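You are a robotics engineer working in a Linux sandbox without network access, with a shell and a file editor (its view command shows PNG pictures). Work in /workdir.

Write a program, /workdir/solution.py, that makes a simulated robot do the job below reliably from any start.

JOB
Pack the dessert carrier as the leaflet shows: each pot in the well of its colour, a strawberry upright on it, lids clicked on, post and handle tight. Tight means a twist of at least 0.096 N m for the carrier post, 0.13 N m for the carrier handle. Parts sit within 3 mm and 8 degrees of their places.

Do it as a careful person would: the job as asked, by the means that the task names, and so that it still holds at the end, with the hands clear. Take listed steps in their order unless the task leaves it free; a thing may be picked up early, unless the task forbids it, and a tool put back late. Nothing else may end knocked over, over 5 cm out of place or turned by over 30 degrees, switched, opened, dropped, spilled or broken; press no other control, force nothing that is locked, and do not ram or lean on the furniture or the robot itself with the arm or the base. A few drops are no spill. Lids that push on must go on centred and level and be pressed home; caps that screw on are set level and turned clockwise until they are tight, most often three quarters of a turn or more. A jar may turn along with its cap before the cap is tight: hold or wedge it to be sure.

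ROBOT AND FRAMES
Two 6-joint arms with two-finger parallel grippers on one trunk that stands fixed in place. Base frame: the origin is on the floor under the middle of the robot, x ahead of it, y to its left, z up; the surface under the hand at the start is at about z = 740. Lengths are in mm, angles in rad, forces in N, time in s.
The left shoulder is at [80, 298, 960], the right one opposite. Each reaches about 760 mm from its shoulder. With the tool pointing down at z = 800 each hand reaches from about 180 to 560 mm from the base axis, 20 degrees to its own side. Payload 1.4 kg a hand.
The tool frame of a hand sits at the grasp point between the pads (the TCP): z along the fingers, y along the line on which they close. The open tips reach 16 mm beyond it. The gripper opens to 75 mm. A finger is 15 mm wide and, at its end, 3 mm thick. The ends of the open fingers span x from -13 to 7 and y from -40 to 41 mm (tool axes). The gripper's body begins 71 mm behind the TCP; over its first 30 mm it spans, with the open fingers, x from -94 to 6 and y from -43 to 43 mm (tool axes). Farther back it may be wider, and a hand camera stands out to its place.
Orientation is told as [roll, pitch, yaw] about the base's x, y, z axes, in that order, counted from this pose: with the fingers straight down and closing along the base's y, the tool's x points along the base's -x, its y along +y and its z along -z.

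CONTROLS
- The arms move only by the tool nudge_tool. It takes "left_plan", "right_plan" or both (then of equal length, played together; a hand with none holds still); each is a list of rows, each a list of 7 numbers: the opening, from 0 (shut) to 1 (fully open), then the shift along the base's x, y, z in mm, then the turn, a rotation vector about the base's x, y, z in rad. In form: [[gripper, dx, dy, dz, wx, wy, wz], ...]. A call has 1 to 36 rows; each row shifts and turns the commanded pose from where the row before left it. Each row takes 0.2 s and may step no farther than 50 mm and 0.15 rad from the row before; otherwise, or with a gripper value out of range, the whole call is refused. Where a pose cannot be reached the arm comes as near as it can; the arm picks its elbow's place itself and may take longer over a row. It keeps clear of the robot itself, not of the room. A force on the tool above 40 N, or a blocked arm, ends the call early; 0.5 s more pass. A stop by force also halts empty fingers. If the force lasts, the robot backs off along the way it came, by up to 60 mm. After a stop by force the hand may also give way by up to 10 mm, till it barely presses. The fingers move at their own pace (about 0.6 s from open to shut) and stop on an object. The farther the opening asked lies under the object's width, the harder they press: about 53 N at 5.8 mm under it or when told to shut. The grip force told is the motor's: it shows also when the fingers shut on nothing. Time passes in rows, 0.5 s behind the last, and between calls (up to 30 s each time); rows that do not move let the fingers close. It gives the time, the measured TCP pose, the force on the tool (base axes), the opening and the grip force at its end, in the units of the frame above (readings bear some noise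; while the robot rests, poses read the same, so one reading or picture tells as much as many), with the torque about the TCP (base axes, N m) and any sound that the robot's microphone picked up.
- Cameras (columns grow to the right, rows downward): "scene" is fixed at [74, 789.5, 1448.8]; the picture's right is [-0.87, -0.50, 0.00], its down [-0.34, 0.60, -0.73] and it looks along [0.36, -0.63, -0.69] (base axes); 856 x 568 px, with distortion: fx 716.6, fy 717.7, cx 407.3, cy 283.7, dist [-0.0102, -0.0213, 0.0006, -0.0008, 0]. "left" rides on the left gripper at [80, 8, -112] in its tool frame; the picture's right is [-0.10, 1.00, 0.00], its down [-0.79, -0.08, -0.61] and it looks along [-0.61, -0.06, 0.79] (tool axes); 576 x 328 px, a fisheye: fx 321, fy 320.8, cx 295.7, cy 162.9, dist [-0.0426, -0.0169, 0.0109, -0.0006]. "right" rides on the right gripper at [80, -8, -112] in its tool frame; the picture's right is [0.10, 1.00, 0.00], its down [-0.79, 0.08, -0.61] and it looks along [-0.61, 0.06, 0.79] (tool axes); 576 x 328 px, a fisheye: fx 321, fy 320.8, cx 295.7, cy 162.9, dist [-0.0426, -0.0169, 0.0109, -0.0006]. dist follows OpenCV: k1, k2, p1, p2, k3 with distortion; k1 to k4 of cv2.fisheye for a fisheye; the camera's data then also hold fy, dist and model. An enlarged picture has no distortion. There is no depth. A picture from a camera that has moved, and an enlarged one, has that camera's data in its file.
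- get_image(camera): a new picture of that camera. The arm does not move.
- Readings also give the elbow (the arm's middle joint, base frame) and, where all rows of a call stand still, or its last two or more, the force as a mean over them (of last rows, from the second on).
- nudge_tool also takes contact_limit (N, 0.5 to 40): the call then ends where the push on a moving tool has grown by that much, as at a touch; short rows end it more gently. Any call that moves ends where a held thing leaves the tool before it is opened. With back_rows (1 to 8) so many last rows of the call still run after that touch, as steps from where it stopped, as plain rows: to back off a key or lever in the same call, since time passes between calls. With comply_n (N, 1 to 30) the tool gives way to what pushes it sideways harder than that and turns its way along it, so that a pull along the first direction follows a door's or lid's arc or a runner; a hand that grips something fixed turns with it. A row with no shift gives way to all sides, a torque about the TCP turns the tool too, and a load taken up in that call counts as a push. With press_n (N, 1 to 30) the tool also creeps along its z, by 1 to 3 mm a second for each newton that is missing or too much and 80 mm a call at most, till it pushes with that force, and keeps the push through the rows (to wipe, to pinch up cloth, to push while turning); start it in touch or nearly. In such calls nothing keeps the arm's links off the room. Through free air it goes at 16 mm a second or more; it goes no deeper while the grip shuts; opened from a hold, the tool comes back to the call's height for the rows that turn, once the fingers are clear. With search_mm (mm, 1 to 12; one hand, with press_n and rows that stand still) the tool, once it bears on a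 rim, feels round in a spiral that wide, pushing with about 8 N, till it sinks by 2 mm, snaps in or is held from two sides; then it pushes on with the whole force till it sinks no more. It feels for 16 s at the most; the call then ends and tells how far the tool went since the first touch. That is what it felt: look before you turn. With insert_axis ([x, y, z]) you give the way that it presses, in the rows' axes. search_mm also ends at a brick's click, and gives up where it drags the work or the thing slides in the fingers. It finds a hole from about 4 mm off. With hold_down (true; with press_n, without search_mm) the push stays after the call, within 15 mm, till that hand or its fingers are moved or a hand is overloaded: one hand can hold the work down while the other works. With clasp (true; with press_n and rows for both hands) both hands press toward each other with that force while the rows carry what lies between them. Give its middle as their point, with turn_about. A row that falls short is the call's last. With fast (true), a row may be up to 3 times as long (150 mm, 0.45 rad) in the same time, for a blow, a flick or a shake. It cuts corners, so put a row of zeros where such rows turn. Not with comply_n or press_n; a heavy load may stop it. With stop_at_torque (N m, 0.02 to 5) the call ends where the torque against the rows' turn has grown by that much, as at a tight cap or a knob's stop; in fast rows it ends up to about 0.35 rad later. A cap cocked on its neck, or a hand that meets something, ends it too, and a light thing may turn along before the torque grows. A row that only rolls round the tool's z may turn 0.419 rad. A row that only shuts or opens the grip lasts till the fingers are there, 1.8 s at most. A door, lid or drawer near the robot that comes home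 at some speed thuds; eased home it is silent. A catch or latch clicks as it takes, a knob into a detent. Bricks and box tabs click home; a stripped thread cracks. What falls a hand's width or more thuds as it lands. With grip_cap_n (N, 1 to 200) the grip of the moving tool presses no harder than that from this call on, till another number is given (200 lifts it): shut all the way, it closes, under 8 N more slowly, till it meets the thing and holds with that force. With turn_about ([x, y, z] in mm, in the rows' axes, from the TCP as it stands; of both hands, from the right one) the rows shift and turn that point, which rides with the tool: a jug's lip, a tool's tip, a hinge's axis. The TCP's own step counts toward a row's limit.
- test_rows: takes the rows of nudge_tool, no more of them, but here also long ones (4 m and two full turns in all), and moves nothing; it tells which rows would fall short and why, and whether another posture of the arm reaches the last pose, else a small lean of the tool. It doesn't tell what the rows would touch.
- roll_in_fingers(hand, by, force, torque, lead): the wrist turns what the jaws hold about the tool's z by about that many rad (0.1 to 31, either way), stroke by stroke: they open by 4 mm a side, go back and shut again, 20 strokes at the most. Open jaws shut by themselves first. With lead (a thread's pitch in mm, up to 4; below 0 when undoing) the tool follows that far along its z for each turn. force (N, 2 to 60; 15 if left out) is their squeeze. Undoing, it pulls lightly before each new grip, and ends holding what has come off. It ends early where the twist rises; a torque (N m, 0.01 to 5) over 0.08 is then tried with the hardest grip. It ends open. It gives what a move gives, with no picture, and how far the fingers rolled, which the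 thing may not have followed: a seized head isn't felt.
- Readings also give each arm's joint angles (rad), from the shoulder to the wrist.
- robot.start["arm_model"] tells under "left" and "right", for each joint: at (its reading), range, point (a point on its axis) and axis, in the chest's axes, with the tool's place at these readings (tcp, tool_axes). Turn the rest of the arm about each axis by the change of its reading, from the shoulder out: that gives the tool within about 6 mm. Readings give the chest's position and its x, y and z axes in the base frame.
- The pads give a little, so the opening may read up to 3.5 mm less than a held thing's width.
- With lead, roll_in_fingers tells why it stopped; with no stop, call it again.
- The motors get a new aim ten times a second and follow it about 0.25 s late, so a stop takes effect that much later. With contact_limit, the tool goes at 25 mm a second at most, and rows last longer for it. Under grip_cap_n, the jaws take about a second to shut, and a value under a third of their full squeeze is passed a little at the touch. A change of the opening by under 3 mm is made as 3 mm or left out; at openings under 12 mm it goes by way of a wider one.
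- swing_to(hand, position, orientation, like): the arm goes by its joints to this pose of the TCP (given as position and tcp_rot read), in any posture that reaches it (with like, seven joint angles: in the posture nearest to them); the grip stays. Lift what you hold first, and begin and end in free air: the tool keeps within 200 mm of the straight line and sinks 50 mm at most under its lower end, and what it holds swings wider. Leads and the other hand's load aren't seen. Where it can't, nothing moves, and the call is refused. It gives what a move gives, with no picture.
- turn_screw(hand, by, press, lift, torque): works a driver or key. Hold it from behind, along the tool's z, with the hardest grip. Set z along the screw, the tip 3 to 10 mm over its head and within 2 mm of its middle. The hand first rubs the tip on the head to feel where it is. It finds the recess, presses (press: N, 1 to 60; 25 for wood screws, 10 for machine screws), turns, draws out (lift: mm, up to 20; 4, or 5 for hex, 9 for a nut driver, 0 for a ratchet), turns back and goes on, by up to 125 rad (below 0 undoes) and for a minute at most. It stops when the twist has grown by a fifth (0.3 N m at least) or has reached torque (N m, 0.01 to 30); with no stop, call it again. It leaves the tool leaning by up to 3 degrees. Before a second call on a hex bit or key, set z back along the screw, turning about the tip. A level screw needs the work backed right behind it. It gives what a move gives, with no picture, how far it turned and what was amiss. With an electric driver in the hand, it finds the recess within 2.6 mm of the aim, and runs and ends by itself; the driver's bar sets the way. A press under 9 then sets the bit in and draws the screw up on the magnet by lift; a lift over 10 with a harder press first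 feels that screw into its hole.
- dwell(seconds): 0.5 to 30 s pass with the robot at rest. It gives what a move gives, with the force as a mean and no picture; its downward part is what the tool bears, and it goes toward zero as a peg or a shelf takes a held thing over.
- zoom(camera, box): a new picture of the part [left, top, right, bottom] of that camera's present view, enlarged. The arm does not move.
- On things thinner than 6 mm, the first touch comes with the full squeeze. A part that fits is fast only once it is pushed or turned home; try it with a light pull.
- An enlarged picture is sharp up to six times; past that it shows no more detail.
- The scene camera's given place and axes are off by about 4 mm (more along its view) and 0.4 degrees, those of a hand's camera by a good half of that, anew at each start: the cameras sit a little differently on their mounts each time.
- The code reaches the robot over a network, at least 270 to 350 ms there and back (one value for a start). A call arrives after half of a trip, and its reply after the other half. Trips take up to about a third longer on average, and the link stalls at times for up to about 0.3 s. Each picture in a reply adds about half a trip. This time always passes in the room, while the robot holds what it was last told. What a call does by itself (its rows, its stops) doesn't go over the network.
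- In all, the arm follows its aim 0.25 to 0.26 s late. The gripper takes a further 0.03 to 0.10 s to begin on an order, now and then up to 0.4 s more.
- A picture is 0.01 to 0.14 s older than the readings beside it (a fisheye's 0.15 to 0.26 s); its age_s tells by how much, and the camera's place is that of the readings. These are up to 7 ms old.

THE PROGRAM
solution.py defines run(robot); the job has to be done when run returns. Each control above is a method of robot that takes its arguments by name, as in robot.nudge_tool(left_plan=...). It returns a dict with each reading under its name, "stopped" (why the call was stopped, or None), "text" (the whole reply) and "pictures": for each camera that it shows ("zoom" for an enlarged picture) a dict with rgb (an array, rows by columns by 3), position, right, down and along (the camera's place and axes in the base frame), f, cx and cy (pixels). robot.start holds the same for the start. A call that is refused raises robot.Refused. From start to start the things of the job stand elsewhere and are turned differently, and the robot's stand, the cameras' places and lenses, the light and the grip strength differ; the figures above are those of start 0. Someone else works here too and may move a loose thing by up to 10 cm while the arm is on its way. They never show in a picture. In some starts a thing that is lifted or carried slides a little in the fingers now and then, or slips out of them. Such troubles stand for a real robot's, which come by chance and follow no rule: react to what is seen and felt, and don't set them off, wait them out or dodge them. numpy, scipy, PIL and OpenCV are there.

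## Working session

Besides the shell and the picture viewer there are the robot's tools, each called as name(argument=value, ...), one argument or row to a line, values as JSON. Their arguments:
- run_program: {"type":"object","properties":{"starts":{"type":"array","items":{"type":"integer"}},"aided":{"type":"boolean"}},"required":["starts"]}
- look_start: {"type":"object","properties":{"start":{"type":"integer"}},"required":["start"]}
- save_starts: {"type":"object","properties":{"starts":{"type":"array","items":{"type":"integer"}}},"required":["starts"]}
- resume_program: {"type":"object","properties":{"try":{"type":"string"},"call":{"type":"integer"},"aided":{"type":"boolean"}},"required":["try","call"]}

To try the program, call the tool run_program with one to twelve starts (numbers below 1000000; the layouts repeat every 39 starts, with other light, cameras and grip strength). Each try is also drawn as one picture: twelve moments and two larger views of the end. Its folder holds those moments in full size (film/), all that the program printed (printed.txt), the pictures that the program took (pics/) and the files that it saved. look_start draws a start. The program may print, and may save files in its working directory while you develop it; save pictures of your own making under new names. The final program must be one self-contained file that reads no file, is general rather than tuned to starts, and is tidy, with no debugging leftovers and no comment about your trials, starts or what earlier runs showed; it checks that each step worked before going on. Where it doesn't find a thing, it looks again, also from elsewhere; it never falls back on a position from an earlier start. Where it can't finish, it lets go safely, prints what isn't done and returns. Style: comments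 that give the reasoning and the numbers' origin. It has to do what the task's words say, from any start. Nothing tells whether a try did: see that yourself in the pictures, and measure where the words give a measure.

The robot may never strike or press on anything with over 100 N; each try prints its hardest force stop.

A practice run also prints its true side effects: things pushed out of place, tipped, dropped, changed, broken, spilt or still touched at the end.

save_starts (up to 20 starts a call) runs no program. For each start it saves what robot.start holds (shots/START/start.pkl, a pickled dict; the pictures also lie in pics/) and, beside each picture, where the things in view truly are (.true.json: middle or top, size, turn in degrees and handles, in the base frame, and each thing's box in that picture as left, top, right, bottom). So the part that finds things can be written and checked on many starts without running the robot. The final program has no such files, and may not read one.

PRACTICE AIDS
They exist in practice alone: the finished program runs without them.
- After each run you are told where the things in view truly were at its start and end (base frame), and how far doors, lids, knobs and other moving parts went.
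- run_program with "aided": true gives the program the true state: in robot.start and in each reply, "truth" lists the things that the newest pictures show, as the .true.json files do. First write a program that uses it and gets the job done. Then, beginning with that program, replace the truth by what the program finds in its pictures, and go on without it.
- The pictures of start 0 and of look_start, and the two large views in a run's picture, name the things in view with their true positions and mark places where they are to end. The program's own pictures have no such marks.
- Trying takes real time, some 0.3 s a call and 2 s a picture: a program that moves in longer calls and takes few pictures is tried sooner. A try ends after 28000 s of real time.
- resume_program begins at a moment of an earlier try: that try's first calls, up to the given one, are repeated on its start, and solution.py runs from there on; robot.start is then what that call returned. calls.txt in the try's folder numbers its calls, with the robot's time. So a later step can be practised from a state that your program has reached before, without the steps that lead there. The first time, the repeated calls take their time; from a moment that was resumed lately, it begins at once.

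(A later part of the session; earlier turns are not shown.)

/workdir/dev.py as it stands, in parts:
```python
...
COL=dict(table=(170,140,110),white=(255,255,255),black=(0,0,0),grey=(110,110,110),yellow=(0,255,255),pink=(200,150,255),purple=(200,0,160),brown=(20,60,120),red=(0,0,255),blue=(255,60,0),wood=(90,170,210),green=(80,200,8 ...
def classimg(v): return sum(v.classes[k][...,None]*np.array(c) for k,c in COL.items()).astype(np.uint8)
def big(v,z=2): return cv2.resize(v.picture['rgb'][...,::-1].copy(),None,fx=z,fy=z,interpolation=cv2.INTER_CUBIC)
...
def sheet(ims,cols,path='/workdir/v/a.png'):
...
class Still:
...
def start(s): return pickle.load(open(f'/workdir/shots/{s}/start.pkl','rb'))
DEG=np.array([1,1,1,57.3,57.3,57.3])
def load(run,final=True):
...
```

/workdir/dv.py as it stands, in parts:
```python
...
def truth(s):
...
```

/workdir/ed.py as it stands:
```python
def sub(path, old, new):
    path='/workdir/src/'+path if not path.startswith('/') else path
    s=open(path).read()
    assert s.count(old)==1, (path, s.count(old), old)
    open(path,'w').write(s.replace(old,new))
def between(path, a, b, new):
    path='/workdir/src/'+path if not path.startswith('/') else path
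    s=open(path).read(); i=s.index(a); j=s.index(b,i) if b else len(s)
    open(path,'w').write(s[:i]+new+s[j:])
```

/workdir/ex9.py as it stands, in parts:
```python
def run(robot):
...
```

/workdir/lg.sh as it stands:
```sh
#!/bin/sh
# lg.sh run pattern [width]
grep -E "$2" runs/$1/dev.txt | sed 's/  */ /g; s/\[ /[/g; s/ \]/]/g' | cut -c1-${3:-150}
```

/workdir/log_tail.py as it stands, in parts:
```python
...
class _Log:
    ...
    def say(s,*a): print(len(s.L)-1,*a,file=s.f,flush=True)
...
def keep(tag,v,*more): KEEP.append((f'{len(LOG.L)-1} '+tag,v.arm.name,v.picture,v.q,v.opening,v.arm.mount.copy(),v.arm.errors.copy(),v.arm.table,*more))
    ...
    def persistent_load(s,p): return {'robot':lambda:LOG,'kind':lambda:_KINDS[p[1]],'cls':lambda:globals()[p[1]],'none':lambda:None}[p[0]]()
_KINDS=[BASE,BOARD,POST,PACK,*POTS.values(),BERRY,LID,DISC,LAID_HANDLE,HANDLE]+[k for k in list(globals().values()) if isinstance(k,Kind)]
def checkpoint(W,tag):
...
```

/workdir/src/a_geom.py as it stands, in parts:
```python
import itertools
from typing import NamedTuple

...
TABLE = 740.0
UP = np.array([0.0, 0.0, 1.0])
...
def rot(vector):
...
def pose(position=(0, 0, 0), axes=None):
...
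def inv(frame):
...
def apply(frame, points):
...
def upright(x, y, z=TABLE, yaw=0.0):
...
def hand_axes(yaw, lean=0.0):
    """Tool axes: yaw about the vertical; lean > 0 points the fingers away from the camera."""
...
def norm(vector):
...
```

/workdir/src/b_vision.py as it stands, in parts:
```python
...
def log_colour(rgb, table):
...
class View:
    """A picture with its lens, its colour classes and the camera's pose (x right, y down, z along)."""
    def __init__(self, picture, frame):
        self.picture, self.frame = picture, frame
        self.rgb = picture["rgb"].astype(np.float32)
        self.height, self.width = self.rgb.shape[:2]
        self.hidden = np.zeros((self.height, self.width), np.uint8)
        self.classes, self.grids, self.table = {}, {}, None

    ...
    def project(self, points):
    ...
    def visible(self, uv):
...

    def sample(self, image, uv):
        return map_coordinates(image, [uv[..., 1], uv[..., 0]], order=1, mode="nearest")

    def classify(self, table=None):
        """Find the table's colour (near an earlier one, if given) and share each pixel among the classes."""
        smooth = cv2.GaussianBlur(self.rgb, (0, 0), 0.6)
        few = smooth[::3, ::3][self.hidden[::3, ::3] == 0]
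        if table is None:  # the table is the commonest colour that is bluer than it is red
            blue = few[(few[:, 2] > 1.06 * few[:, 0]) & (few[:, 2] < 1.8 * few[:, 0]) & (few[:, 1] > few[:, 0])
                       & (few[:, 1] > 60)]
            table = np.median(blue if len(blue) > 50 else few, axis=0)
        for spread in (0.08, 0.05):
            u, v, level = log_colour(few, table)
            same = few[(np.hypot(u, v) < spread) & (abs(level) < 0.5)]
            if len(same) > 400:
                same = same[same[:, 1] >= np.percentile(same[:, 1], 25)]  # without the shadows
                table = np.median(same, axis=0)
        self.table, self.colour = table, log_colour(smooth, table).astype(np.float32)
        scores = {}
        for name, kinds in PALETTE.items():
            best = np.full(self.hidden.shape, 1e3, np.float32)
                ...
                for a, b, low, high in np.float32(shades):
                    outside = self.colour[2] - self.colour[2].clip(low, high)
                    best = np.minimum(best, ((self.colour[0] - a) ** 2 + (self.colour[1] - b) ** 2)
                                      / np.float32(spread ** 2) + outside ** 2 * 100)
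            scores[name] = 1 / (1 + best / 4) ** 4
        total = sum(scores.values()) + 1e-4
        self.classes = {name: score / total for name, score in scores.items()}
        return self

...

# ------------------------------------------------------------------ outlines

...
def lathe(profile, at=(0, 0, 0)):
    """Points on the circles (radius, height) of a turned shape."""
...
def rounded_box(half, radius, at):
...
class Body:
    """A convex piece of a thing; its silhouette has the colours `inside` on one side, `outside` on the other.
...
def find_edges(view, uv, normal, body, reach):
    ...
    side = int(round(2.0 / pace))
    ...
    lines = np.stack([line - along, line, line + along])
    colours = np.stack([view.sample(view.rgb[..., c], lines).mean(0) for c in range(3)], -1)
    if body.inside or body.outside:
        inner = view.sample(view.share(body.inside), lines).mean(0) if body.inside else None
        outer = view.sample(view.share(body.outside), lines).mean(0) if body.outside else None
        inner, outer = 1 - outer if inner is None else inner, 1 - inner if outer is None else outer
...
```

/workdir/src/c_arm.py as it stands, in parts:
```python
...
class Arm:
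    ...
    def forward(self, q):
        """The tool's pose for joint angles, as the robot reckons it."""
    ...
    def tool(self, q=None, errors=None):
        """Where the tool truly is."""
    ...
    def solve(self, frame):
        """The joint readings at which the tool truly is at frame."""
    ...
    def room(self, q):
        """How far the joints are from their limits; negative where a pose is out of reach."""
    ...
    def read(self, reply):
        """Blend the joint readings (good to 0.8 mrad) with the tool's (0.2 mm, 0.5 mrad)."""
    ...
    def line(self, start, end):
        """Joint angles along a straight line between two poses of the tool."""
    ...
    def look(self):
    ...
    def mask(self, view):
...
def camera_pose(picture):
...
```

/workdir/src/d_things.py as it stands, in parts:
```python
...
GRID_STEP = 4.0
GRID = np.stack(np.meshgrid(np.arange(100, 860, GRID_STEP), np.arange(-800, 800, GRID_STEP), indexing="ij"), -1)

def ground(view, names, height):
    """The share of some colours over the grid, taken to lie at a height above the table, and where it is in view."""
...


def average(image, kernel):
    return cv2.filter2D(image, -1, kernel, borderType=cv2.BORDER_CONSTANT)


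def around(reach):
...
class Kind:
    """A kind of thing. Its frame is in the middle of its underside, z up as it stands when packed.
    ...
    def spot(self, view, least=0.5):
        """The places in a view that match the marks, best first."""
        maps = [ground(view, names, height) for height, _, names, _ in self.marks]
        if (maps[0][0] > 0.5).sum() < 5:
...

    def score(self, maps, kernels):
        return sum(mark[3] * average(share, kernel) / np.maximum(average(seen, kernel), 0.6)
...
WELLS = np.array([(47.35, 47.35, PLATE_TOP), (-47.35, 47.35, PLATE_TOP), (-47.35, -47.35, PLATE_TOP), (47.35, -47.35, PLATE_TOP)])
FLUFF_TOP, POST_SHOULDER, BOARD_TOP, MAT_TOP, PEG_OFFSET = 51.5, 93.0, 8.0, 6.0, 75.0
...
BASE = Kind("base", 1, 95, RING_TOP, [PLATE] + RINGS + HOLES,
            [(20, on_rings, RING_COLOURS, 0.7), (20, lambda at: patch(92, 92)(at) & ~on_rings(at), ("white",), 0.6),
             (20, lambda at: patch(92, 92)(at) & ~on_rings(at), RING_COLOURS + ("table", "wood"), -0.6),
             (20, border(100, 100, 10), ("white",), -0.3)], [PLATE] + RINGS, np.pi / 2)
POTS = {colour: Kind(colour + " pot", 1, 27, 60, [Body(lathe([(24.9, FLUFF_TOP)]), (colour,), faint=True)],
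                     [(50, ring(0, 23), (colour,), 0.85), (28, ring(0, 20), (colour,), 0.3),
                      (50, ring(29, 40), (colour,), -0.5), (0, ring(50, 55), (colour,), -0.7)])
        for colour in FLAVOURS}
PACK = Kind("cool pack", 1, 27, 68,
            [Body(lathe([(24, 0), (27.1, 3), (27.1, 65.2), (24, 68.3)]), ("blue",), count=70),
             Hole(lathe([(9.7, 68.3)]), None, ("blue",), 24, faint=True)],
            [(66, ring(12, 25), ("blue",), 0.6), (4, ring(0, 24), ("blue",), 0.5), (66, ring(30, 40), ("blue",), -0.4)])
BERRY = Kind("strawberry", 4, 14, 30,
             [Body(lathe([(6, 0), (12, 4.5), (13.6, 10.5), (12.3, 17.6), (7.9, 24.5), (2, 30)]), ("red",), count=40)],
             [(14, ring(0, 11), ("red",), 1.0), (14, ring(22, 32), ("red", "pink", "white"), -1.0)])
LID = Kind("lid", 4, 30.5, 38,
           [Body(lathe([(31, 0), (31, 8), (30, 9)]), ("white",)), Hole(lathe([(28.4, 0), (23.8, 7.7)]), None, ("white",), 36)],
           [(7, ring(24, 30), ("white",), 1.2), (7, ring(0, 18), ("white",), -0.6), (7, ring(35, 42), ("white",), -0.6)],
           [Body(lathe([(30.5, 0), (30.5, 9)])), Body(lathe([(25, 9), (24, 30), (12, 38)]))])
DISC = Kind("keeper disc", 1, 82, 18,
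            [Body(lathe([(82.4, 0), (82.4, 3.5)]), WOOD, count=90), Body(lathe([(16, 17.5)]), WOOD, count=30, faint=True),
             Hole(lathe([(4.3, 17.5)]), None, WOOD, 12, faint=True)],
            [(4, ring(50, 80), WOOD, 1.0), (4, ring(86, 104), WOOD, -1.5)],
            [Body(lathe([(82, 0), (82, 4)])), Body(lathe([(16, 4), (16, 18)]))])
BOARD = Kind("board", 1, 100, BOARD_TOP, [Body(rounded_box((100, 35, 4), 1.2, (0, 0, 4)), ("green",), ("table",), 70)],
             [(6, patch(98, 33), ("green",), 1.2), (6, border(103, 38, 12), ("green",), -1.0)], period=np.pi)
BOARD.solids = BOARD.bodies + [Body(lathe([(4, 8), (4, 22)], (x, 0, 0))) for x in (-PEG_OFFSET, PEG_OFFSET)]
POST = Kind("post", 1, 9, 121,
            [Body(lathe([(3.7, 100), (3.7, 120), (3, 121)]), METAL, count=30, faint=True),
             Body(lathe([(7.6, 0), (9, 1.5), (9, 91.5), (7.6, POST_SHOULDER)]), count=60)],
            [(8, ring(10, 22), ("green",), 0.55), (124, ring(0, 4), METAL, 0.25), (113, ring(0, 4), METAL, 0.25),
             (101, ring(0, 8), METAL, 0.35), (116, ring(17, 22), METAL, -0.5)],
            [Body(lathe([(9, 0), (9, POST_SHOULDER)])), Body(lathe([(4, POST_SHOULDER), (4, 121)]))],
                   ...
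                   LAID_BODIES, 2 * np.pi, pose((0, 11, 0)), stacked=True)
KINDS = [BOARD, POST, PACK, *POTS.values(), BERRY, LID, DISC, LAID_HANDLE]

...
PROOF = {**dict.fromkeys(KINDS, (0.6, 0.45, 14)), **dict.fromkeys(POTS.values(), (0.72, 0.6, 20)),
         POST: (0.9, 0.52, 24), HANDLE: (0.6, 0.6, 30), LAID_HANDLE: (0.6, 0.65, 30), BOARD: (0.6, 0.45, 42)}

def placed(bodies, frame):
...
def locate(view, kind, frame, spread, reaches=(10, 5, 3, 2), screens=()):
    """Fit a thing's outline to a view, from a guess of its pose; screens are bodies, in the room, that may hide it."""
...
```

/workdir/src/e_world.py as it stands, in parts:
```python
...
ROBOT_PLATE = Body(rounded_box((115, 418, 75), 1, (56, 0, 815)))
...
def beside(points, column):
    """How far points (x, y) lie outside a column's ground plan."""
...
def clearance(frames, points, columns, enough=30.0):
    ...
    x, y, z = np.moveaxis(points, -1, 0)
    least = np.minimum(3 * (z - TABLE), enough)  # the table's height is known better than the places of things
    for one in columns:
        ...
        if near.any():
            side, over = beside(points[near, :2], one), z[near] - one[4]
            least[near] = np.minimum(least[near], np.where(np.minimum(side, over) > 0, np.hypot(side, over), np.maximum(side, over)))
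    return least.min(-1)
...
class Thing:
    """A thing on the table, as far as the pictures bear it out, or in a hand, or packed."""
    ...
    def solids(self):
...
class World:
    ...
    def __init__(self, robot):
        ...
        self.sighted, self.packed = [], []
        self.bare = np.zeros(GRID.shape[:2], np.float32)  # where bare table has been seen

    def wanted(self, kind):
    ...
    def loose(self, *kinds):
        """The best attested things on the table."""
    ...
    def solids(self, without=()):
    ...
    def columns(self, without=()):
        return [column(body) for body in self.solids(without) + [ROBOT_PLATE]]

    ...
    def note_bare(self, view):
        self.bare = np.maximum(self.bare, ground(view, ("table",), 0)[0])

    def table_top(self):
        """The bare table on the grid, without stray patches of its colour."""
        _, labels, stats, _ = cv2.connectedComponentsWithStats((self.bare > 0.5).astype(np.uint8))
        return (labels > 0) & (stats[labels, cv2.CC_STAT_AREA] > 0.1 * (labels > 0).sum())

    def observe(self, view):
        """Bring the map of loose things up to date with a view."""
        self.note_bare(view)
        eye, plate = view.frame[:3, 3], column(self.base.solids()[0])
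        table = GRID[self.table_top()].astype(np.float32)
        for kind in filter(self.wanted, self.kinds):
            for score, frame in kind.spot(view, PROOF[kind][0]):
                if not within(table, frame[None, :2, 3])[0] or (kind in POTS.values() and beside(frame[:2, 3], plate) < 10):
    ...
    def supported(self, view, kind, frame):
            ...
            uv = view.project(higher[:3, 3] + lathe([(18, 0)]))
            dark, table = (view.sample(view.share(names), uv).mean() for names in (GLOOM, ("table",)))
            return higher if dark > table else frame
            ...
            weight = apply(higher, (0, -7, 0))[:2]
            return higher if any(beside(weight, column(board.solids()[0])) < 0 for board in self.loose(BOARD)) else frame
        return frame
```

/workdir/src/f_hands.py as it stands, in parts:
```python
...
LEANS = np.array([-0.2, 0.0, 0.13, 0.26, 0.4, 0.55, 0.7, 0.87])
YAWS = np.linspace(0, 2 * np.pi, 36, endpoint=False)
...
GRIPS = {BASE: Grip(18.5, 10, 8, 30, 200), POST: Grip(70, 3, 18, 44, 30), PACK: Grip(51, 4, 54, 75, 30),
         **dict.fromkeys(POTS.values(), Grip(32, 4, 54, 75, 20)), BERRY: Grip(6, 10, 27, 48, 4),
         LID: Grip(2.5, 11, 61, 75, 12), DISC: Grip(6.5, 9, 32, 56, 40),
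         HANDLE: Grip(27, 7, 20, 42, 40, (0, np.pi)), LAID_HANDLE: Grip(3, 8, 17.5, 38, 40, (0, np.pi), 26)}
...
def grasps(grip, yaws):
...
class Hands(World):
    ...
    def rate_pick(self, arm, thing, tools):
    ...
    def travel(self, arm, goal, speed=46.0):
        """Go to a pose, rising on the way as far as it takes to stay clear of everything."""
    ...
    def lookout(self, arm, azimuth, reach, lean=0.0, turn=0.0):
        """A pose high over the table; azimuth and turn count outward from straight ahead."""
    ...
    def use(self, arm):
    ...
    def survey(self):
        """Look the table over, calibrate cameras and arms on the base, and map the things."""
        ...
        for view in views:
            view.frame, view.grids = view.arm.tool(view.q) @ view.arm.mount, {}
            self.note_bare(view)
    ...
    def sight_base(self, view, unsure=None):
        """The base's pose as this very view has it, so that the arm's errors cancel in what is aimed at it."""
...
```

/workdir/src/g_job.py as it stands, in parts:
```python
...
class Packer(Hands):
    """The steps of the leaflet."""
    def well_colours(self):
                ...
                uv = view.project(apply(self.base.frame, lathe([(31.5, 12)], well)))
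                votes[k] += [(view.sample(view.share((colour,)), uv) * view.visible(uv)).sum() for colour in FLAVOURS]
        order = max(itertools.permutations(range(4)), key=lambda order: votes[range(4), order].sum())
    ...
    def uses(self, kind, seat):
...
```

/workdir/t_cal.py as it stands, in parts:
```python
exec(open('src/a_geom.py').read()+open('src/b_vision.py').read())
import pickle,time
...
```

```bash
cd /workdir && grep world runs/013_start9/dev.txt runs/013_start8/dev.txt | cut -c1-900; ./lg.sh 013_start23 'handle|offer|meeting|turn|dip|pull' 170 | head -40
```

```text
runs/013_start9/dev.txt:40 world [('cool', 409, 382, 739, 2.5), ('yell', 405, 290, 739, 2.5), ('pink', 554, 322, 739, 2.5), ('purp', 427, 175, 739, 2.5), ('stra', 511, 235, 740, 2.5), ('stra', 567, 207, 740, 2.5), ('brow', 582, 26, 739, 2.5), ('lid', 597, -87, 739, 2.5), ('lid', 397, -264, 739, 2.5), ('keep', 548, -256, 740, 2.5), ('stra', 264, 44, 740, 2.5), ('stra', 221, 243, 740, 2.5), ('lid', 254, -218, 739, 2.5), ('lid', 270, -335, 740, 2.5), ('hand', 434, -460, 740, 2.5), ('post', 362, -435, 748, 1.0)] [410.45 -31.53]
runs/013_start8/dev.txt:40 world [('yell', 529, 300, 739, 2.5), ('pink', 313, 399, 739, 2.5), ('purp', 568, 93, 739, 2.5), ('brow', 530, 212, 739, 2.5), ('stra', 327, 212, 745, 2.5), ('stra', 401, 354, 740, 2.5), ('stra', 402, 173, 740, 2.5), ('cool', 459, 440, 739, 2.5), ('lid', 388, -213, 739, 2.5), ('keep', 569, -278, 740, 2.5), ('stra', 238, 146, 740, 2.5), ('lid', 246, -231, 739, 2.5), ('lid', 415, -316, 739, 2.5), ('stra', 701, 417, 740, 1.0), ('post', 367, -477, 748, 2.0), ('lid', 289, -338, 739, 2.5), ('hand', 451, -471, 740, 2.5)] [376.8  -30.07]
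40 plan handle [277.36 -410.79 739.63] 1.6 True right 0.26 1
42 hover handle [0.4 1.19 0.54 0.01 -0.01 0.05]
48 grip handle 17.4 33.4 0.7 [0.35 0.06 0.93 0.09 0.2 -0.16]
50 held handle 0.84 51 [0.35 0.45 -0.33 0.05 0.19 0.19] [0.41 0.29 0.99 0.56 1.52 0.38]
50 meeting [[0.76 0.61 -0.2 300.]
54 offer 0.97 34 [-3.22 -3.77 -0.91 0.13 -0.14 -0.03]
61 grip handle 19.8 33.5 -0.3 [-0.79 0.51 -0.49 0.12 -0.15 -0.1]
67 held handle 0.96 27 [-0.56 0.15 0.76 -0.01 0.24 -0.01] [0.48 0.31 1.13 0.57 1.31 0.46]
73 dip [0. 0.] [0.71 -0.03 4.76 -0.14 -0.26 0.03] [0.3 0.79 5.55]
97 dip [0. 0.] [0.19 -2.47 3.7 -0.64 0.88 -0.29] [-1.56 -1.65 0.53]
99 turn 180 True [2.59 -2.64 0.48 0.81 -0.11 -179.74] [1.62 2.28 3.82] [0. 0.05 0.05] 16.9 [0.0, 0.05, 0.05] [-1.79 -2.74 21.19 13.3 15.13 16.78]
100 pull 3.3 4.0 [0.39 1.11 -3.15]
114 turn 180 True [1.23 1.05 -0.54 0.85 0.17 -179.51] [-0.98 1.2 1.94] [0.1 -0.01 0.01] 16.9 [0.1, -0.01, 0.01] [2.92 24.31 -12.36 14.57 -19.42 -18.89]
126 turn 180 True [1.81 1.65 -0.95 1.17 0.61 -179.69] [-1.65 1.37 1.73] [0.13 -0.04 0.06] 16.9 [0.13, -0.04, 0.06] [0.53 22.84 -10.89 14.29 -25.31 -17.68]
138 turn 180 True [2.4 2.34 -0.52 1.43 0.59 -179.54] [-1.12 0.95 1.96] [0.1 -0.06 0.03] 16.9 [0.1, -0.06, 0.03] [1.83 25.86 -12.05 15.5 -27.26 -19.22]
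150 turn 180 True [1.99 2.51 -0.74 -0.97 -0.75 179.99] [-1.24 1.44 2.05] [0.08 -0.04 0.] 16.9 [0.08, -0.04, 0.0] [3.18 21.71 -8.2 8.75 -24.73 -9.11]
162 turn 180 True [1.92 2.43 -1.08 1. 0.72 -179.85] [-1.23 1.33 1.81] [0.17 0. 0.02] 16.9 [0.17, 0.0, 0.02] [2.96 20.34 -8.85 11.3 -25.02 -12.83]
174 turn 180 True [-0.04 0.51 -0.89 0.22 0.44 -179.94] [-2.16 1.14 2.69] [0.07 -0.22 -0.01] 16.9 [0.07, -0.22, -0.01] [0.82 16.66 -2.86 4.74 -18.16 -13.82]
186 turn 180 True [0.5 0.28 -0.86 0.38 0.28 -179.11] [-1.93 1.61 1.56] [-0.08 -0.15 0.15] 16.9 [-0.08, -0.15, 0.15] [2.08 17.89 -5.32 12.52 -17.69 -28.2]
201 turn 180 False [-0.08 -0.96 0.33 -0.34 -0.32 -12.51] [0.9 -0.3 0.2] [-0.01 -0.01 -0.07] 16.9 [-0.04, -0.02, -0.22] [0.74 0.46 0.25 -0.73 0.17 -4.46]
214 turn 180 False [0.63 -0.58 0.23 -0.39 -0.35 -5.86] [0.9 0. 0.1] [0.09 0.15 0.04] 16.9 [0.2, 0.16, -0.2] [-0.01 0.54 -0.12 0.88 0.76 -6.53]
239 dip [0. 0.] [-0.58 -1.74 16.98 -0.55 1.79 -0.23] [-0.11 0.4 0.29]
 W.stand_handle(); W.tighten(W.put_in(POST)); W.put_in(DISC)
 return self.release(arm, seat)
```

```bash
cd /workdir && cat > t_near.py <<'E'
exec(open('dev.py').read()); import dv; say=lambda*a:0; keep=say
NAME={'small strawberry':BERRY,'dome lid':LID,'cool pack':PACK,'carrier post':POST,'keeper disc':DISC,'strawberry fluff pot':POTS['pink'],'lemon fluff pot':POTS['yellow'],'chocolate fluff pot':POTS['brown'],'blueberry fluff pot':POTS['purple']}
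def world(s):
    W=Packer(Still(start(s)))
    for t in dv.truth(s):
        f=upright(*t['centre'][:2],t['foot_top_z'][0],np.radians(t['yaw']))
        if t['name']=='carrier base': W.base=Thing(BASE,f,0)
        elif t['name'] in NAME: W.sighted.append(Thing(NAME[t['name']],f,0))
    return W
if __name__=='__main__':
  for s in range(39):
    W=world(s); out=[]
    for t in W.sighted:
        sh=grasps(GRIPS[t.kind],YAWS); c=np.array([W.rate_pick(a,t,t.frame@sh) for a in W.arms]); k=np.unravel_index(c.argmin(),c.shape)
        if c.min()>1.5: out.append(f'{t.kind.name[:5]}({t.frame[0,3]:.0f},{t.frame[1,3]:.0f}) {c.min():.1f} a{k[0]} l{LEANS[k[1]]} y{k[2]*10}')
    print(s,len(W.sighted),out)
E
python3 t_near.py
```

```text
0 15 []
1 15 ['straw(210,177) 100.0 a0 l-0.2 y50', 'lid(240,-378) 1.5 a1 l-0.2 y280', 'lid(200,89) 100.0 a0 l-0.2 y120']
2 15 []
3 15 []
4 15 ['cool (735,201) 100.0 a0 l-0.2 y0']
5 15 ['straw(182,99) 100.0 a0 l-0.2 y80', 'straw(299,314) 100.0 a0 l-0.2 y230', 'lid(213,-234) 100.0 a0 l-0.2 y0']
6 15 []
7 15 []
8 15 ['lid(241,-230) 1.5 a1 l-0.2 y320']
9 15 []
10 15 ['lid(230,-242) 2.2 a0 l0.7 y0']
11 15 []
12 15 ['straw(728,282) 100.0 a0 l-0.2 y0']
13 15 []
14 15 []
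15 15 ['straw(728,178) 100.0 a0 l-0.2 y0', 'lid(668,-91) 1.6 a1 l0.7 y280']
16 15 []
17 15 ['yello(686,62) 2.5 a0 l0.87 y70', 'brown(680,-46) 100.0 a0 l-0.2 y0']
18 15 []
19 15 ['straw(190,187) 100.0 a0 l-0.2 y270', 'straw(217,-28) 100.0 a0 l-0.2 y0', 'lid(236,-123) 1.6 a1 l-0.2 y170', 'lid(231,-217) 100.0 a0 l-0.2 y0']
20 15 []
21 15 []
22 15 []
23 15 ['straw(219,225) 100.0 a0 l-0.2 y80']
24 15 []
25 15 []
26 15 []
27 15 []
28 15 ['straw(723,416) 100.0 a0 l-0.2 y0']
29 15 []
30 15 []
31 15 ['straw(213,306) 100.0 a0 l-0.2 y0']
32 15 ['brown(687,13) 100.0 a0 l-0.2 y0', 'straw(670,329) 3.2 a0 l0.7 y150']
33 15 []
34 15 []
35 15 ['straw(727,476) 100.0 a0 l-0.2 y0']
36 15 []
37 15 []
38 15 []
```

```bash
cd /workdir && cat > t_board.py <<'E'
exec(open('dev.py').read()); say=lambda*a:0; keep=say
import cProfile,pstats
for r in('013_start8','013_start9'):
    V,_=load(r); V=[v for v in V if 'survey' in v.tag]
    for i,v in enumerate(V):
        v.classify(v.tab)
        for sc,f in BOARD.spot(v,.4):
            fit=locate(v,BOARD,f,[6,6,1.5,.005,.005,.1],(6,4,2.5)); print(r,i,round(sc,2),f[:2,3],round(fit.support,2),fit.count,fit.x*DEG)
    v=V[8]; sheet([big(v,1),classimg(v),big(V[6],1),classimg(V[6])],2)
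E
python3 t_board.py
```

```text
013_start8 5 0.73 [ 464. -440.] 0.51 27 [ 1.23 -3.46  0.05  0.   -0.   -0.86]
013_start8 5 0.68 [ 388. -468.] 0.38 23 [ 0.73 -2.09  0.03  0.   -0.   -1.65]
013_start8 6 0.78 [ 460. -440.] 0.45 22 [ 1.27 -3.5  -0.06  0.01  0.   -0.86]
013_start8 7 0.58 [ 484. -396.] 0.25 9 [-1.3  -0.54 -0.04  0.    0.   -4.71]
013_start8 8 0.94 [ 432. -452.] 0.65 32 [ 2.73 -3.56  0.11  0.    0.    0.6 ]
013_start8 9 0.59 [ 464. -400.] 0.05 2 [ 0.4   0.67 -0.01  0.    0.    0.73]
013_start8 12 0.77 [ 408. -460.] 0.24 12 [ 1.12 -2.56  0.26  0.   -0.   -0.9 ]
013_start8 12 0.6 [ 484. -432.] 0.2 14 [ 1.06 -2.88  0.28  0.   -0.   -0.56]
013_start8 13 0.54 [ 520. -444.] 0.0 0 [-1.37 -0.99  0.02  0.   -0.    1.07]
013_start8 14 0.81 [ 412. -448.] 0.51 36 [  3.27 -10.45   1.2    0.02   0.    -1.54]
013_start9 5 0.74 [ 400. -440.] 0.64 37 [ 0.13  0.58  0.03 -0.   -0.    0.98]
013_start9 6 0.73 [ 464. -456.] 0.62 30 [0.15 0.69 0.   0.   0.   1.75]
013_start9 7 0.6 [ 484. -432.] 0.05 2 [ 0.66  0.47 -0.   -0.    0.    1.03]
013_start9 8 0.62 [ 400. -444.] 0.41 24 [-0.15 -0.63 -0.08  0.   -0.    0.83]
013_start9 8 0.53 [ 488. -464.] 0.38 15 [-0.09 -0.39  0.02  0.    0.    1.39]
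013_start9 12 0.7 [ 368. -432.] 0.26 9 [-0.15 -0.81  0.04  0.   -0.   -1.7 ]
013_start9 12 0.57 [ 496. -500.] 0.17 7 [-0.96  0.14 -0.08  0.    0.   -0.79]
013_start9 14 0.88 [ 412. -444.] 0.44 31 [-0.94 -3.9   0.33  0.01  0.    1.26]
```

```bash
cd /workdir && cat > t_prof.py <<'E'
exec(open('dev.py').read()); say=lambda*a:0; keep=say
import cProfile,pstats,resource
V,_=load('013_start8'); V=[v for v in V if 'survey' in v.tag]
W=Packer(Still(start(8))); W.base=Thing(BASE,upright(376.8,-30,yaw=np.radians(-55)),0)
def go():
    for v in V: v.classify(v.tab); W.note_bare(v)
    for v in V: W.observe(v)
    W.uses(POTS['pink'],pose(WELLS[0]))
    W.sight_base(V[-1])
cProfile.run('go()','/tmp/p'); pstats.Stats('/tmp/p').sort_stats('cumtime').print_stats(28)
print(resource.getrusage(0).ru_maxrss/1e3,time.process_time())
E
python3 t_prof.py 2>&1 | cut -c1-130 | tail -40
```

```text
Thu Dec 24 20:34:44 2026    /tmp/p

         2229556 function calls (2228972 primitive calls) in 20.009 seconds

   Ordered by: cumulative time
   List reduced from 326 to 28 due to restriction <28>

   ncalls  tottime  percall  cumtime  percall filename:lineno(function)
        1    0.000    0.000   20.013   20.013 {built-in method builtins.exec}
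        1    0.000    0.000   20.012   20.012 <string>:1(<module>)
        1    0.001    0.001   20.012   20.012 /workdir/t_prof.py:5(go)
       18    0.043    0.002   18.470    1.026 <string>:1048(observe)
      198    0.214    0.001   13.413    0.068 <string>:782(spot)
     4056    0.093    0.000   10.143    0.003 {built-in method builtins.sum}
     1207    0.006    0.000   10.092    0.008 <string>:812(score)
     5291    0.186    0.000   10.049    0.002 <string>:813(<genexpr>)
     8168    0.012    0.000    9.863    0.001 <string>:748(average)
     8168    9.851    0.001    9.851    0.001 {filter2D}
      161    0.110    0.001    4.286    0.027 <string>:307(__init__)
      160    0.002    0.000    4.115    0.026 <string>:891(locate)
      702    0.183    0.000    2.831    0.004 <string>:738(ground)
      469    0.058    0.000    2.424    0.005 <string>:328(measure)
    17047    0.911    0.000    2.007    0.000 <string>:118(pixels)
     9790    0.093    0.000    1.638    0.000 <string>:351(misses)
      722    0.206    0.000    1.360    0.002 <string>:266(find_edges)
      359    0.003    0.000    1.195    0.003 <string>:136(project)
    18403    0.034    0.000    1.002    0.000 <string>:72(norm)
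    55704    0.988    0.000    0.988    0.000 {method 'reduce' of 'numpy.ufunc' objects}
       18    0.673    0.037    0.961    0.053 <string>:147(classify)
     3005    0.007    0.000    0.647    0.000 <string>:144(sample)
     1067    0.046    0.000    0.614    0.001 <string>:214(within)
     3005    0.519    0.000    0.519    0.000 {built-in method scipy.ndimage._nd_image.geometric_transform}
    21349    0.490    0.000    0.498    0.000 <string>:37(apply)


825.672 20.937165393
```

```bash
cd /workdir && python3 - <<'E'
from ed import *
V='b_vision.py'
sub('a_geom.py','import itertools\n','import functools\nimport itertools\n')
sub(V,'''        self.rgb = picture["rgb"].astype(np.float32)
''','''        self.rgb = picture["rgb"]
''')
sub(V,"self.classes, self.grids, self.table = {}, {}, None","self.classes, self.table = {}, None")
sub(V,'''    def sample(self, image, uv):
        return map_coordinates(image, [uv[..., 1], uv[..., 0]], order=1, mode="nearest")
''','''    def colours(self, uv):
        return np.stack([map_coordinates(self.rgb[..., c], [uv[..., 1], uv[..., 0]], float, 1, "nearest")
                         for c in range(3)], -1)
''')
sub(V,"smooth = cv2.GaussianBlur(self.rgb, (0, 0), 0.6)","smooth = cv2.GaussianBlur(self.rgb.astype(np.float32), (0, 0), 0.6)")
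sub(V,"self.table, self.colour = table, log_colour(smooth, table).astype(np.float32)","self.table, colour = table, log_colour(smooth, table).astype(np.float32)")
sub(V,'''                    outside = self.colour[2] - self.colour[2].clip(low, high)
                    best = np.minimum(best, ((self.colour[0] - a) ** 2 + (self.colour[1] - b) ** 2)
                                      / np.float32(spread ** 2) + outside ** 2 * 100)
''','''                    hue = ((colour[0] - a) ** 2 + (colour[1] - b) ** 2) / np.float32(spread ** 2)
                    best = np.minimum(best, hue + 100 * (colour[2] - colour[2].clip(low, high)) ** 2)
''')
between(V,"        self.classes = {name: score / total","# ------------------------------------------------------------------ outlines",'''        self.classes = {name: (255 * score / total).astype(np.uint8) for name, score in scores.items()}
        return self

    def share(self, names, uv):
        """How far the colour at some pixels is one of the named ones, from 0 to 1."""
        image, maps = sum(self.classes[name] for name in names), uv.reshape(-1, *uv.shape[-2:]).astype(np.float32)
        return cv2.remap(image, maps, None, cv2.INTER_LINEAR).reshape(uv.shape[:-1]) / np.float32(255)


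''')
sub(V,"colours = np.stack([view.sample(view.rgb[..., c], lines).mean(0) for c in range(3)], -1)","colours = view.colours(lines).mean(0)")
sub(V,"view.sample(view.share(body.inside), lines)","view.share(body.inside, lines)")
sub(V,"view.sample(view.share(body.outside), lines)","view.share(body.outside, lines)")
D='d_things.py'
between(D,"def ground(","def average",'''@functools.lru_cache(20)
def grid_pixels(view, camera, height):
    eye = np.frombuffer(camera).reshape(4, 4)[:3, 3]
    uv = view.project(np.dstack([GRID, np.full(GRID.shape[:2], TABLE + height)])).astype(np.float32)
    near = norm(GRID - eye[:2]) < 1.9 * (eye[2] - TABLE - height)  # not at a grazing angle
    return uv, (view.visible(uv) & near).astype(np.float32)


def ground(view, names, height):
    """The share of some colours over the grid, taken to lie at a height above the table, and where it is in view."""
    uv, seen = grid_pixels(view, view.frame.tobytes(), height)
    return view.share(names, uv) * seen, seen


def largest_patch(mask):
    _, labels, stats, _ = cv2.connectedComponentsWithStats(mask.astype(np.uint8))
    return mask & (labels == 1 + np.argmax(np.r_[stats[1:, cv2.CC_STAT_AREA], 0]))


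''')
between(D,"        maps = [ground(view, names, height)","    def score(",'''        cells = np.argwhere(ground(view, self.marks[0][2], self.marks[0][0])[0] > 0.5)
        if len(cells) < 5:
            return []
        area = around(1.45 * self.radius + 28)
        crop = tuple(slice(max(low - len(area), 0), high + len(area)) for low, high in zip(cells.min(0), cells.max(0)))
        maps = [[one[crop] for one in ground(view, names, height)] for height, _, names, _ in self.marks]
        yaws = np.linspace(0, self.period, int(self.period * self.radius / 12), endpoint=False) if self.period else [0.0]
        if self.kernels is None:
            self.kernels = np.array([[region(area @ rot(yaw * UP)[:2, :2]) for _, region, _, _ in self.marks]
                                     for yaw in yaws], np.float32)
            self.kernels /= self.kernels.sum((2, 3), keepdims=True)
        # A first, rough score over all yaws at once picks the places worth a closer look.
        rough, grid, found = self.score(maps, self.kernels.mean(0)), GRID[crop], []
        for _ in range(self.number + 1):
            cell = np.array(np.unravel_index(rough.argmax(), rough.shape))
            if rough[tuple(cell)] < (0.1 if self.period else least):
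                break
            rough[norm(grid - grid[tuple(cell)]) < max(1.5 * self.radius, 30)] = 0
            slack = int(self.radius / 3 / GRID_STEP) if self.period else 0
            window, near = (tuple(slice(max(c - reach, 0), c + reach + 1) for c in cell)
                            for reach in (len(area) // 2 + slack, slack))
            scores, part = np.zeros((len(yaws), *rough.shape), np.float32), [(a[window], b[window]) for a, b in maps]
            for score, kernels in zip(scores, self.kernels):
                score[window] = self.score(part, kernels)
            scores = scores[(slice(None), *near)]
            k, row, column = np.unravel_index(scores.argmax(), scores.shape)
            if scores.max() > least:
                found.append((float(scores.max()), upright(*grid[near][row, column], yaw=yaws[k]) @ self.rests))
        return sorted(found, key=lambda one: -one[0])

''')
between(D,'BOARD = Kind(','POST = Kind','')
sub(D,"KINDS = [BOARD, POST,","KINDS = [POST,")
sub(D,", BOARD: (0.6, 0.45, 42)}","}")
W='e_world.py'
sub(W,'''        self.bare = np.zeros(GRID.shape[:2], np.float32)  # where bare table has been seen
''','''        self.bare, self.green = np.zeros((2, *GRID.shape[:2]), np.float32)  # where table and board have been seen
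''')
sub(W,"return [column(body) for body in self.solids(without) + [ROBOT_PLATE]]","return [column(body) for body in self.solids(without) + self.board() + [ROBOT_PLATE]]")
sub(W,'''        self.bare = np.maximum(self.bare, ground(view, ("table",), 0)[0])
''','''        self.bare = np.maximum(self.bare, ground(view, ("table",), 0)[0])
        self.green = np.maximum(self.green, ground(view, ("green",), BOARD_TOP)[0])

    def board(self):
        """The green board that the post comes on, and its two pegs; nothing if it has not been seen."""
        cells = GRID[largest_patch(cv2.erode(self.green, np.ones((3, 3))) > 0.5)]
        if len(cells) < 250:
            return []
        centre, axes, half = column(Body(np.c_[cells, cells[:, 0]]))[:3]
        along = axes[:, half.argmax()]
        frame = upright(*centre, yaw=np.arctan2(along[1], along[0]))
        return placed([Body(rounded_box((100, 35, 4), 1, (0, 0, 4)))]
                      + [Body(lathe([(5, 8), (5, 22)], (x, 0, 0))) for x in (-PEG_OFFSET, PEG_OFFSET)], frame)
''')
sub(W,"(view.sample(view.share(names), uv).mean() for","(view.share(names, uv).mean() for")
sub(W,"any(beside(weight, column(board.solids()[0])) < 0 for board in self.loose(BOARD))","any(beside(weight, column(body)) < 3 for body in self.board())")
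sub(W,'''            side, over = beside(points[near, :2], one), z[near] - one[4]
''','''            side, over = beside(points[near, :2], one), (z[near] - one[4]) * (3 if one[4] < TABLE + 10 else 1)
''')
sub(W,"# the table's height is known better than the places of things","# flat tops are known better than the places of things")
H='f_hands.py'
s=open('src/'+H).read().replace("view.frame, view.grids = view.arm.tool(view.q) @ view.arm.mount, {}","view.frame = view.arm.tool(view.q) @ view.arm.mount"); open('src/'+H,'w').write(s)
sub('g_job.py',"(view.sample(view.share((colour,)), uv) * view.visible(uv))","(view.share((colour,), uv) * view.visible(uv))")
sub('/workdir/log_tail.py',"_KINDS=[BASE,BOARD,","_KINDS=[BASE,")
sub('/workdir/dev.py',"for k,c in COL.items()).astype","/255 for k,c in COL.items()).astype")
E
cat >> t_prof.py <<'E'
print([(t.kind.name[:4], *map(int, t.frame[:3, 3]), t.trust) for t in W.sighted]); print([column(b) for b in W.board()])
E
python3 t_prof.py 2>&1 | cut -c1-630 | tail -34 | awk 'NR<12||NR>28'
cat > ex11.py <<'E'


def run(robot):
    W=Packer(robot); W.survey(); a=W.arms[0]; W.use(a); S=robot.start['pictures']['scene']; C=camera_pose(S); out=[]
    cand=[pose((x,y,z),rot(yw*UP)@rot([r,0,0])@hand_axes(0,l)) for x in(330,400) for y in(250,350,450) for z in(980,) for yw in YAWS for r in np.arange(-1,1.1,.1) for l in np.arange(-.9,1,.1)]
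    cand=np.array(cand); cand=cand[a.room(a.solve(cand))>.05]; d=cand[:,:3,3]-cand[:,:3,2]*100-C[:3,3]; d/=norm(d)[:,None]
    for axis,sg in((1,1),(1,-1),(0,1),(0,-1)):
        s=sg*(cand[:,:3,axis]*d).sum(1); T=cand[s.argmax()]; say(axis,sg,s.max())
        if s.max()<.9: continue
        W.travel(a,T); v=View(S,C); u=v.project(apply(T,(0,0,-110)))
        p=robot.zoom(camera='scene',box=[int(max(u[0]-170,0)),int(max(u[1]-170,0)),int(u[0]+170),int(u[1]+170)])['pictures']['zoom']; out.append((p,a.tool(),a.q.copy()))
    _pk.dump(out,open('hand.pkl','wb'))
    for a in W.arms:
        W.use(a)
        for pl in((0.0,190,0,1.3),(0.0,190,0,-1.3),(-.6,250,0,-1.3),(-.6,250,0.3,-1.7)):
            W.travel(a,W.lookout(a,*pl)); keep('plate',a.look())
    a=W.arms[0]; W.use(a)
    for yaw,lean in((-np.pi/2,0),(0,0),(-2.6,0.3)):
        T=pose((330,100,830),hand_axes(yaw,lean)); W.travel(a,T)
        say(yaw,a.forward(a.command)[:3,3],robot.test_rows(left_plan=[[1,0,0,-75,0,0,0]]+[[1,-10,0,0,0,0,0]]*20)['text'])
E
./mk.sh ex11.py
```

```text
        1    0.001    0.001   15.692   15.692 /workdir/t_prof.py:5(go)
       18    0.041    0.002   13.996    0.778 <string>:1069(observe)
      180    0.175    0.001    8.822    0.049 <string>:792(spot)
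     4823    0.129    0.000    6.377    0.001 {built-in method builtins.sum}
      937    0.006    0.000    6.278    0.007 <string>:824(score)
     4479    0.129    0.000    6.244    0.001 <string>:825(<genexpr>)
     7084    0.010    0.000    6.116    0.001 <string>:758(average)
     7084    6.106    0.001    6.106    0.001 {filter2D}
      153    0.105    0.001    4.045    0.026 <string>:308(__init__)
      152    0.002    0.000    3.863    0.025 <string>:900(locate)
      774    0.051    0.000    2.768    0.004 <string>:747(ground)
228.968 16.713672723
[('yell', 529, 300, 739, 2.5), ('pink', 313, 399, 739, 2.5), ('purp', 568, 93, 739, 2.5), ('brow', 530, 212, 739, 2.5), ('stra', 327, 212, 745, 2.5), ('stra', 401, 354, 740, 2.5), ('stra', 402, 173, 740, 2.5), ('cool', 459, 440, 739, 2.5), ('lid', 388, -213, 739, 1.0), ('keep', 569, -278, 740, 2.5), ('stra', 238, 146, 740, 2.5), ('lid', 246, -231, 739, 2.5), ('lid', 415, -316, 739, 2.5), ('stra', 701, 417, 740, 1.0), ('post', 367, -477, 748, 2.0), ('lid', 289, -338, 739, 2.5), ('hand', 447, -469, 747, 2.5)]
[(array([ 434., -448.]), array([[ 0.95, -0.32],
       [ 0.32,  0.95]]), array([98.92, 33.92]), np.float64(1.0834539727251566), np.float64(748.0)), (array([ 362.85, -471.72]), array([[ 0.76, -0.66],
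       [ 0.66,  0.76]]), array([0.01, 0.01]), np.float64(4.989425272103338), np.float64(762.0)), (array([ 505.15, -424.28]), array([[ 0.76, -0.66],
       [ 0.66,  0.76]]), array([0.01, 0.01]), np.float64(4.989425272103338), np.float64(762.0))]
1783 solution.py
```

run_program(
  starts=[0,19],
)

```text
start 0: the program ran to its end; ended at 210 s after 73 calls; force stops 0; side effects: none; picture: runs/014_start0/film.png
truly, at the start (base frame, mm): carrier base middle [488.0, 64.0, 754.0], turned -92.0 degrees; strawberry fluff pot middle [663.0, 312.0, 770.0], turned -180.0 degrees; small strawberry middle [439.0, 270.0, 755.0], turned -127.0 degrees; lemon fluff pot middle [571.0, 352.0, 770.0], turned -135.0 degrees; small strawberry middle [432.0, 215.0, 755.0], turned -5.0 degrees; chocolate fluff pot middle [645.0, 6.0, 770.0], turned 83.0 degrees; small strawberry middle [565.0, 448.0, 755.0], turned -69.0 degrees; blueberry fluff pot middle [357.0, 500.0, 770.0], turned -40.0 degrees; small strawberry middle [318.0, 46.0, 755.0], turned -50.0 degrees; cool pack middle [485.0, 478.0, 774.0], turned 92.0 degrees; keeper disc middle [699.0, -265.0, 749.0], turned -178.0 degrees; dome lid middle [324.0, -103.0, 759.0], turned -53.0 degrees; dome lid middle [561.0, -159.0, 759.0], turned -169.0 degrees; dome lid middle [437.0, -160.0, 759.0], turned 138.0 degrees; dome lid middle [329.0, -231.0, 759.0], turned -142.0 degrees; carrier post middle [338.0, -329.0, 808.0], turned -96.0 degrees
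truly, at the end (base frame, mm): carrier base middle [488.0, 64.0, 754.0], turned -92.0 degrees; strawberry fluff pot middle [663.0, 312.0, 770.0], turned -180.0 degrees; small strawberry middle [439.0, 270.0, 755.0], turned -127.0 degrees; lemon fluff pot middle [571.0, 352.0, 770.0], turned -135.0 degrees; small strawberry middle [432.0, 215.0, 755.0], turned -5.0 degrees; chocolate fluff pot middle [645.0, 6.0, 770.0], turned 83.0 degrees; small strawberry middle [565.0, 448.0, 755.0], turned -69.0 degrees; blueberry fluff pot middle [357.0, 500.0, 770.0], turned -40.0 degrees; small strawberry middle [318.0, 46.0, 755.0], turned -50.0 degrees; cool pack middle [485.0, 478.0, 774.0], turned 92.0 degrees; keeper disc middle [699.0, -265.0, 749.0], turned -178.0 degrees; dome lid middle [324.0, -103.0, 759.0], turned -53.0 degrees; dome lid middle [561.0, -159.0, 759.0], turned -169.0 degrees; dome lid middle [437.0, -160.0, 759.0], turned 138.0 degrees; dome lid middle [329.0, -231.0, 759.0], turned -142.0 degrees; carrier post middle [338.0, -329.0, 808.0], turned -96.0 degrees
real 146 cpu 27 calls 74

start 19: the program ran to its end; ended at 206 s after 74 calls; force stops 0; side effects: none; picture: runs/014_start19/film.png
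truly, at the start (base frame, mm): carrier base middle [399.0, 39.0, 754.0], turned -7.0 degrees; strawberry fluff pot middle [352.0, 234.0, 770.0], turned 64.0 degrees; small strawberry middle [249.0, 105.0, 755.0], turned -82.0 degrees; lemon fluff pot middle [452.0, 315.0, 770.0], turned 33.0 degrees; small strawberry middle [190.0, 187.0, 755.0], turned -163.0 degrees; chocolate fluff pot middle [443.0, 198.0, 770.0], turned -98.0 degrees; small strawberry middle [217.0, -28.0, 755.0], turned 152.0 degrees; blueberry fluff pot middle [335.0, 460.0, 770.0], turned 43.0 degrees; small strawberry middle [566.0, 375.0, 755.0], turned -44.0 degrees; cool pack middle [334.0, 341.0, 774.0], turned -178.0 degrees; keeper disc middle [495.0, -170.0, 749.0], turned -90.0 degrees; dome lid middle [236.0, -123.0, 759.0], turned -102.0 degrees; dome lid middle [231.0, -217.0, 759.0], turned 5.0 degrees; dome lid middle [329.0, -127.0, 759.0], turned -90.0 degrees; dome lid middle [334.0, -221.0, 759.0], turned -80.0 degrees; carrier post middle [255.0, -309.0, 808.0], turned -90.0 degrees
truly, at the end (base frame, mm): carrier base middle [399.0, 39.0, 754.0], turned -7.0 degrees; strawberry fluff pot middle [352.0, 234.0, 770.0], turned 64.0 degrees; small strawberry middle [249.0, 105.0, 755.0], turned -82.0 degrees; lemon fluff pot middle [452.0, 315.0, 770.0], turned 33.0 degrees; small strawberry middle [190.0, 187.0, 755.0], turned -163.0 degrees; chocolate fluff pot middle [443.0, 198.0, 770.0], turned -98.0 degrees; small strawberry middle [217.0, -28.0, 755.0], turned 152.0 degrees; small strawberry middle [566.0, 375.0, 755.0], turned -44.0 degrees; cool pack middle [334.0, 341.0, 774.0], turned -178.0 degrees; keeper disc middle [495.0, -170.0, 749.0], turned -90.0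 degrees; dome lid middle [236.0, -123.0, 759.0], turned -102.0 degrees; dome lid middle [231.0, -217.0, 759.0], turned 5.0 degrees; dome lid middle [329.0, -127.0, 759.0], turned -90.0 degrees; dome lid middle [334.0, -221.0, 759.0], turned -80.0 degrees; carrier post middle [255.0, -309.0, 808.0], turned -90.0 degrees; carrier handle middle [376.0, -426.0, 751.0], turned -63.0 degrees
real 148 cpu 27 calls 75
```

```bash
cd /workdir && sed -n '/world/,$p' runs/014_start0/dev.txt | grep -v travel | cut -c1-260 | head -40; cat > t_hand.py <<'E'
exec(open('dev.py').read())
O=pickle.load(open('runs/014_start0/hand.pkl','rb')); ims=[]
for p,T,q in O:
    v=View(p,camera_pose(p)); d=inv(T)[:3,:3]@(T[:3,3]-v.frame[:3,3]); k=abs(d).argmax(); print(d/norm(d),p['rgb'].shape)
    a,z=np.meshgrid(np.arange(-140,150,.5),np.arange(-300,40,.5))
    P=np.stack([a,0*a,z] if k==1 else [0*a,a,z],-1); uv=v.project(apply(T,P)).astype(np.float32)
    im=cv2.remap(p['rgb'][...,::-1].copy(),uv,None,cv2.INTER_LINEAR); im=(255*(im/255)**.55).astype(np.uint8)
    for t in range(-140,150,20): cv2.line(im,((t+140)*2,0),((t+140)*2,680),(0,255,0) if t==0 else (0,160,160),1); cv2.putText(im,str(t),((t+140)*2,10),0,.35,(0,0,255))
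    for t in range(-300,40,20): cv2.line(im,(0,(t+300)*2),(580,(t+300)*2),(0,255,0) if t==0 else (0,160,160),1); cv2.putText(im,str(t),(0,(t+300)*2),0,.35,(0,0,255))
    ims.append(im)
sheet(ims,3)
E
python3 t_hand.py
```

```text
40 world [('yell', 596, 343, 739, 2.5), ('pink', 689, 300, 739, 2.5), ('purp', 383, 498, 739, 2.0), ('stra', 451, 207, 739, 2.5), ('stra', 458, 262, 740, 2.5), ('cool', 511, 472, 739, 2.5), ('brow', 660, -8, 739, 2.5), ('stra', 590, 438, 740, 2.5), ('lid', 333
41 1 1 0.9905681333499199
43 1 -1 0.999984726233211
45 0 1 0.9999225782852643
47 0 -1 0.9999225782852643
69 -1.5707963267948966 [307.75 117.33 821.64] left hand would fall short: row 13, 14, 15, 16, 17, 18, 19, 20, 21 (row 13: the arm would meet the robot's body; short by 5.0 mm and 0.0 rad; no clear posture reaches the last pose from here)
71 0 [321.34 109.99 840.18] left hand would fall short: row 20, 21 (row 20: the arm would meet the robot's body; short by 7.0 mm and 0.0 rad; no clear posture reaches the last pose from here; it does with the tool turned by [-0.384, 0.349, 0.052] rad about the
73 -2.6 [311.23 116.77 833.49] left hand would fall short: row 11, 12, 13, 14, 15, 16, 17, 18, 19, 20, 21 (row 11: the arm would meet the robot's body; short by 10.0 mm and 0.0 rad; no clear posture reaches the last pose from here)
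[-0.14  0.98  0.13] (569, 856, 3)
[ 0.   -0.99  0.15] (569, 856, 3)
[ 0.99 -0.02  0.14] (569, 856, 3)
[-0.99  0.01  0.16] (569, 856, 3)
```

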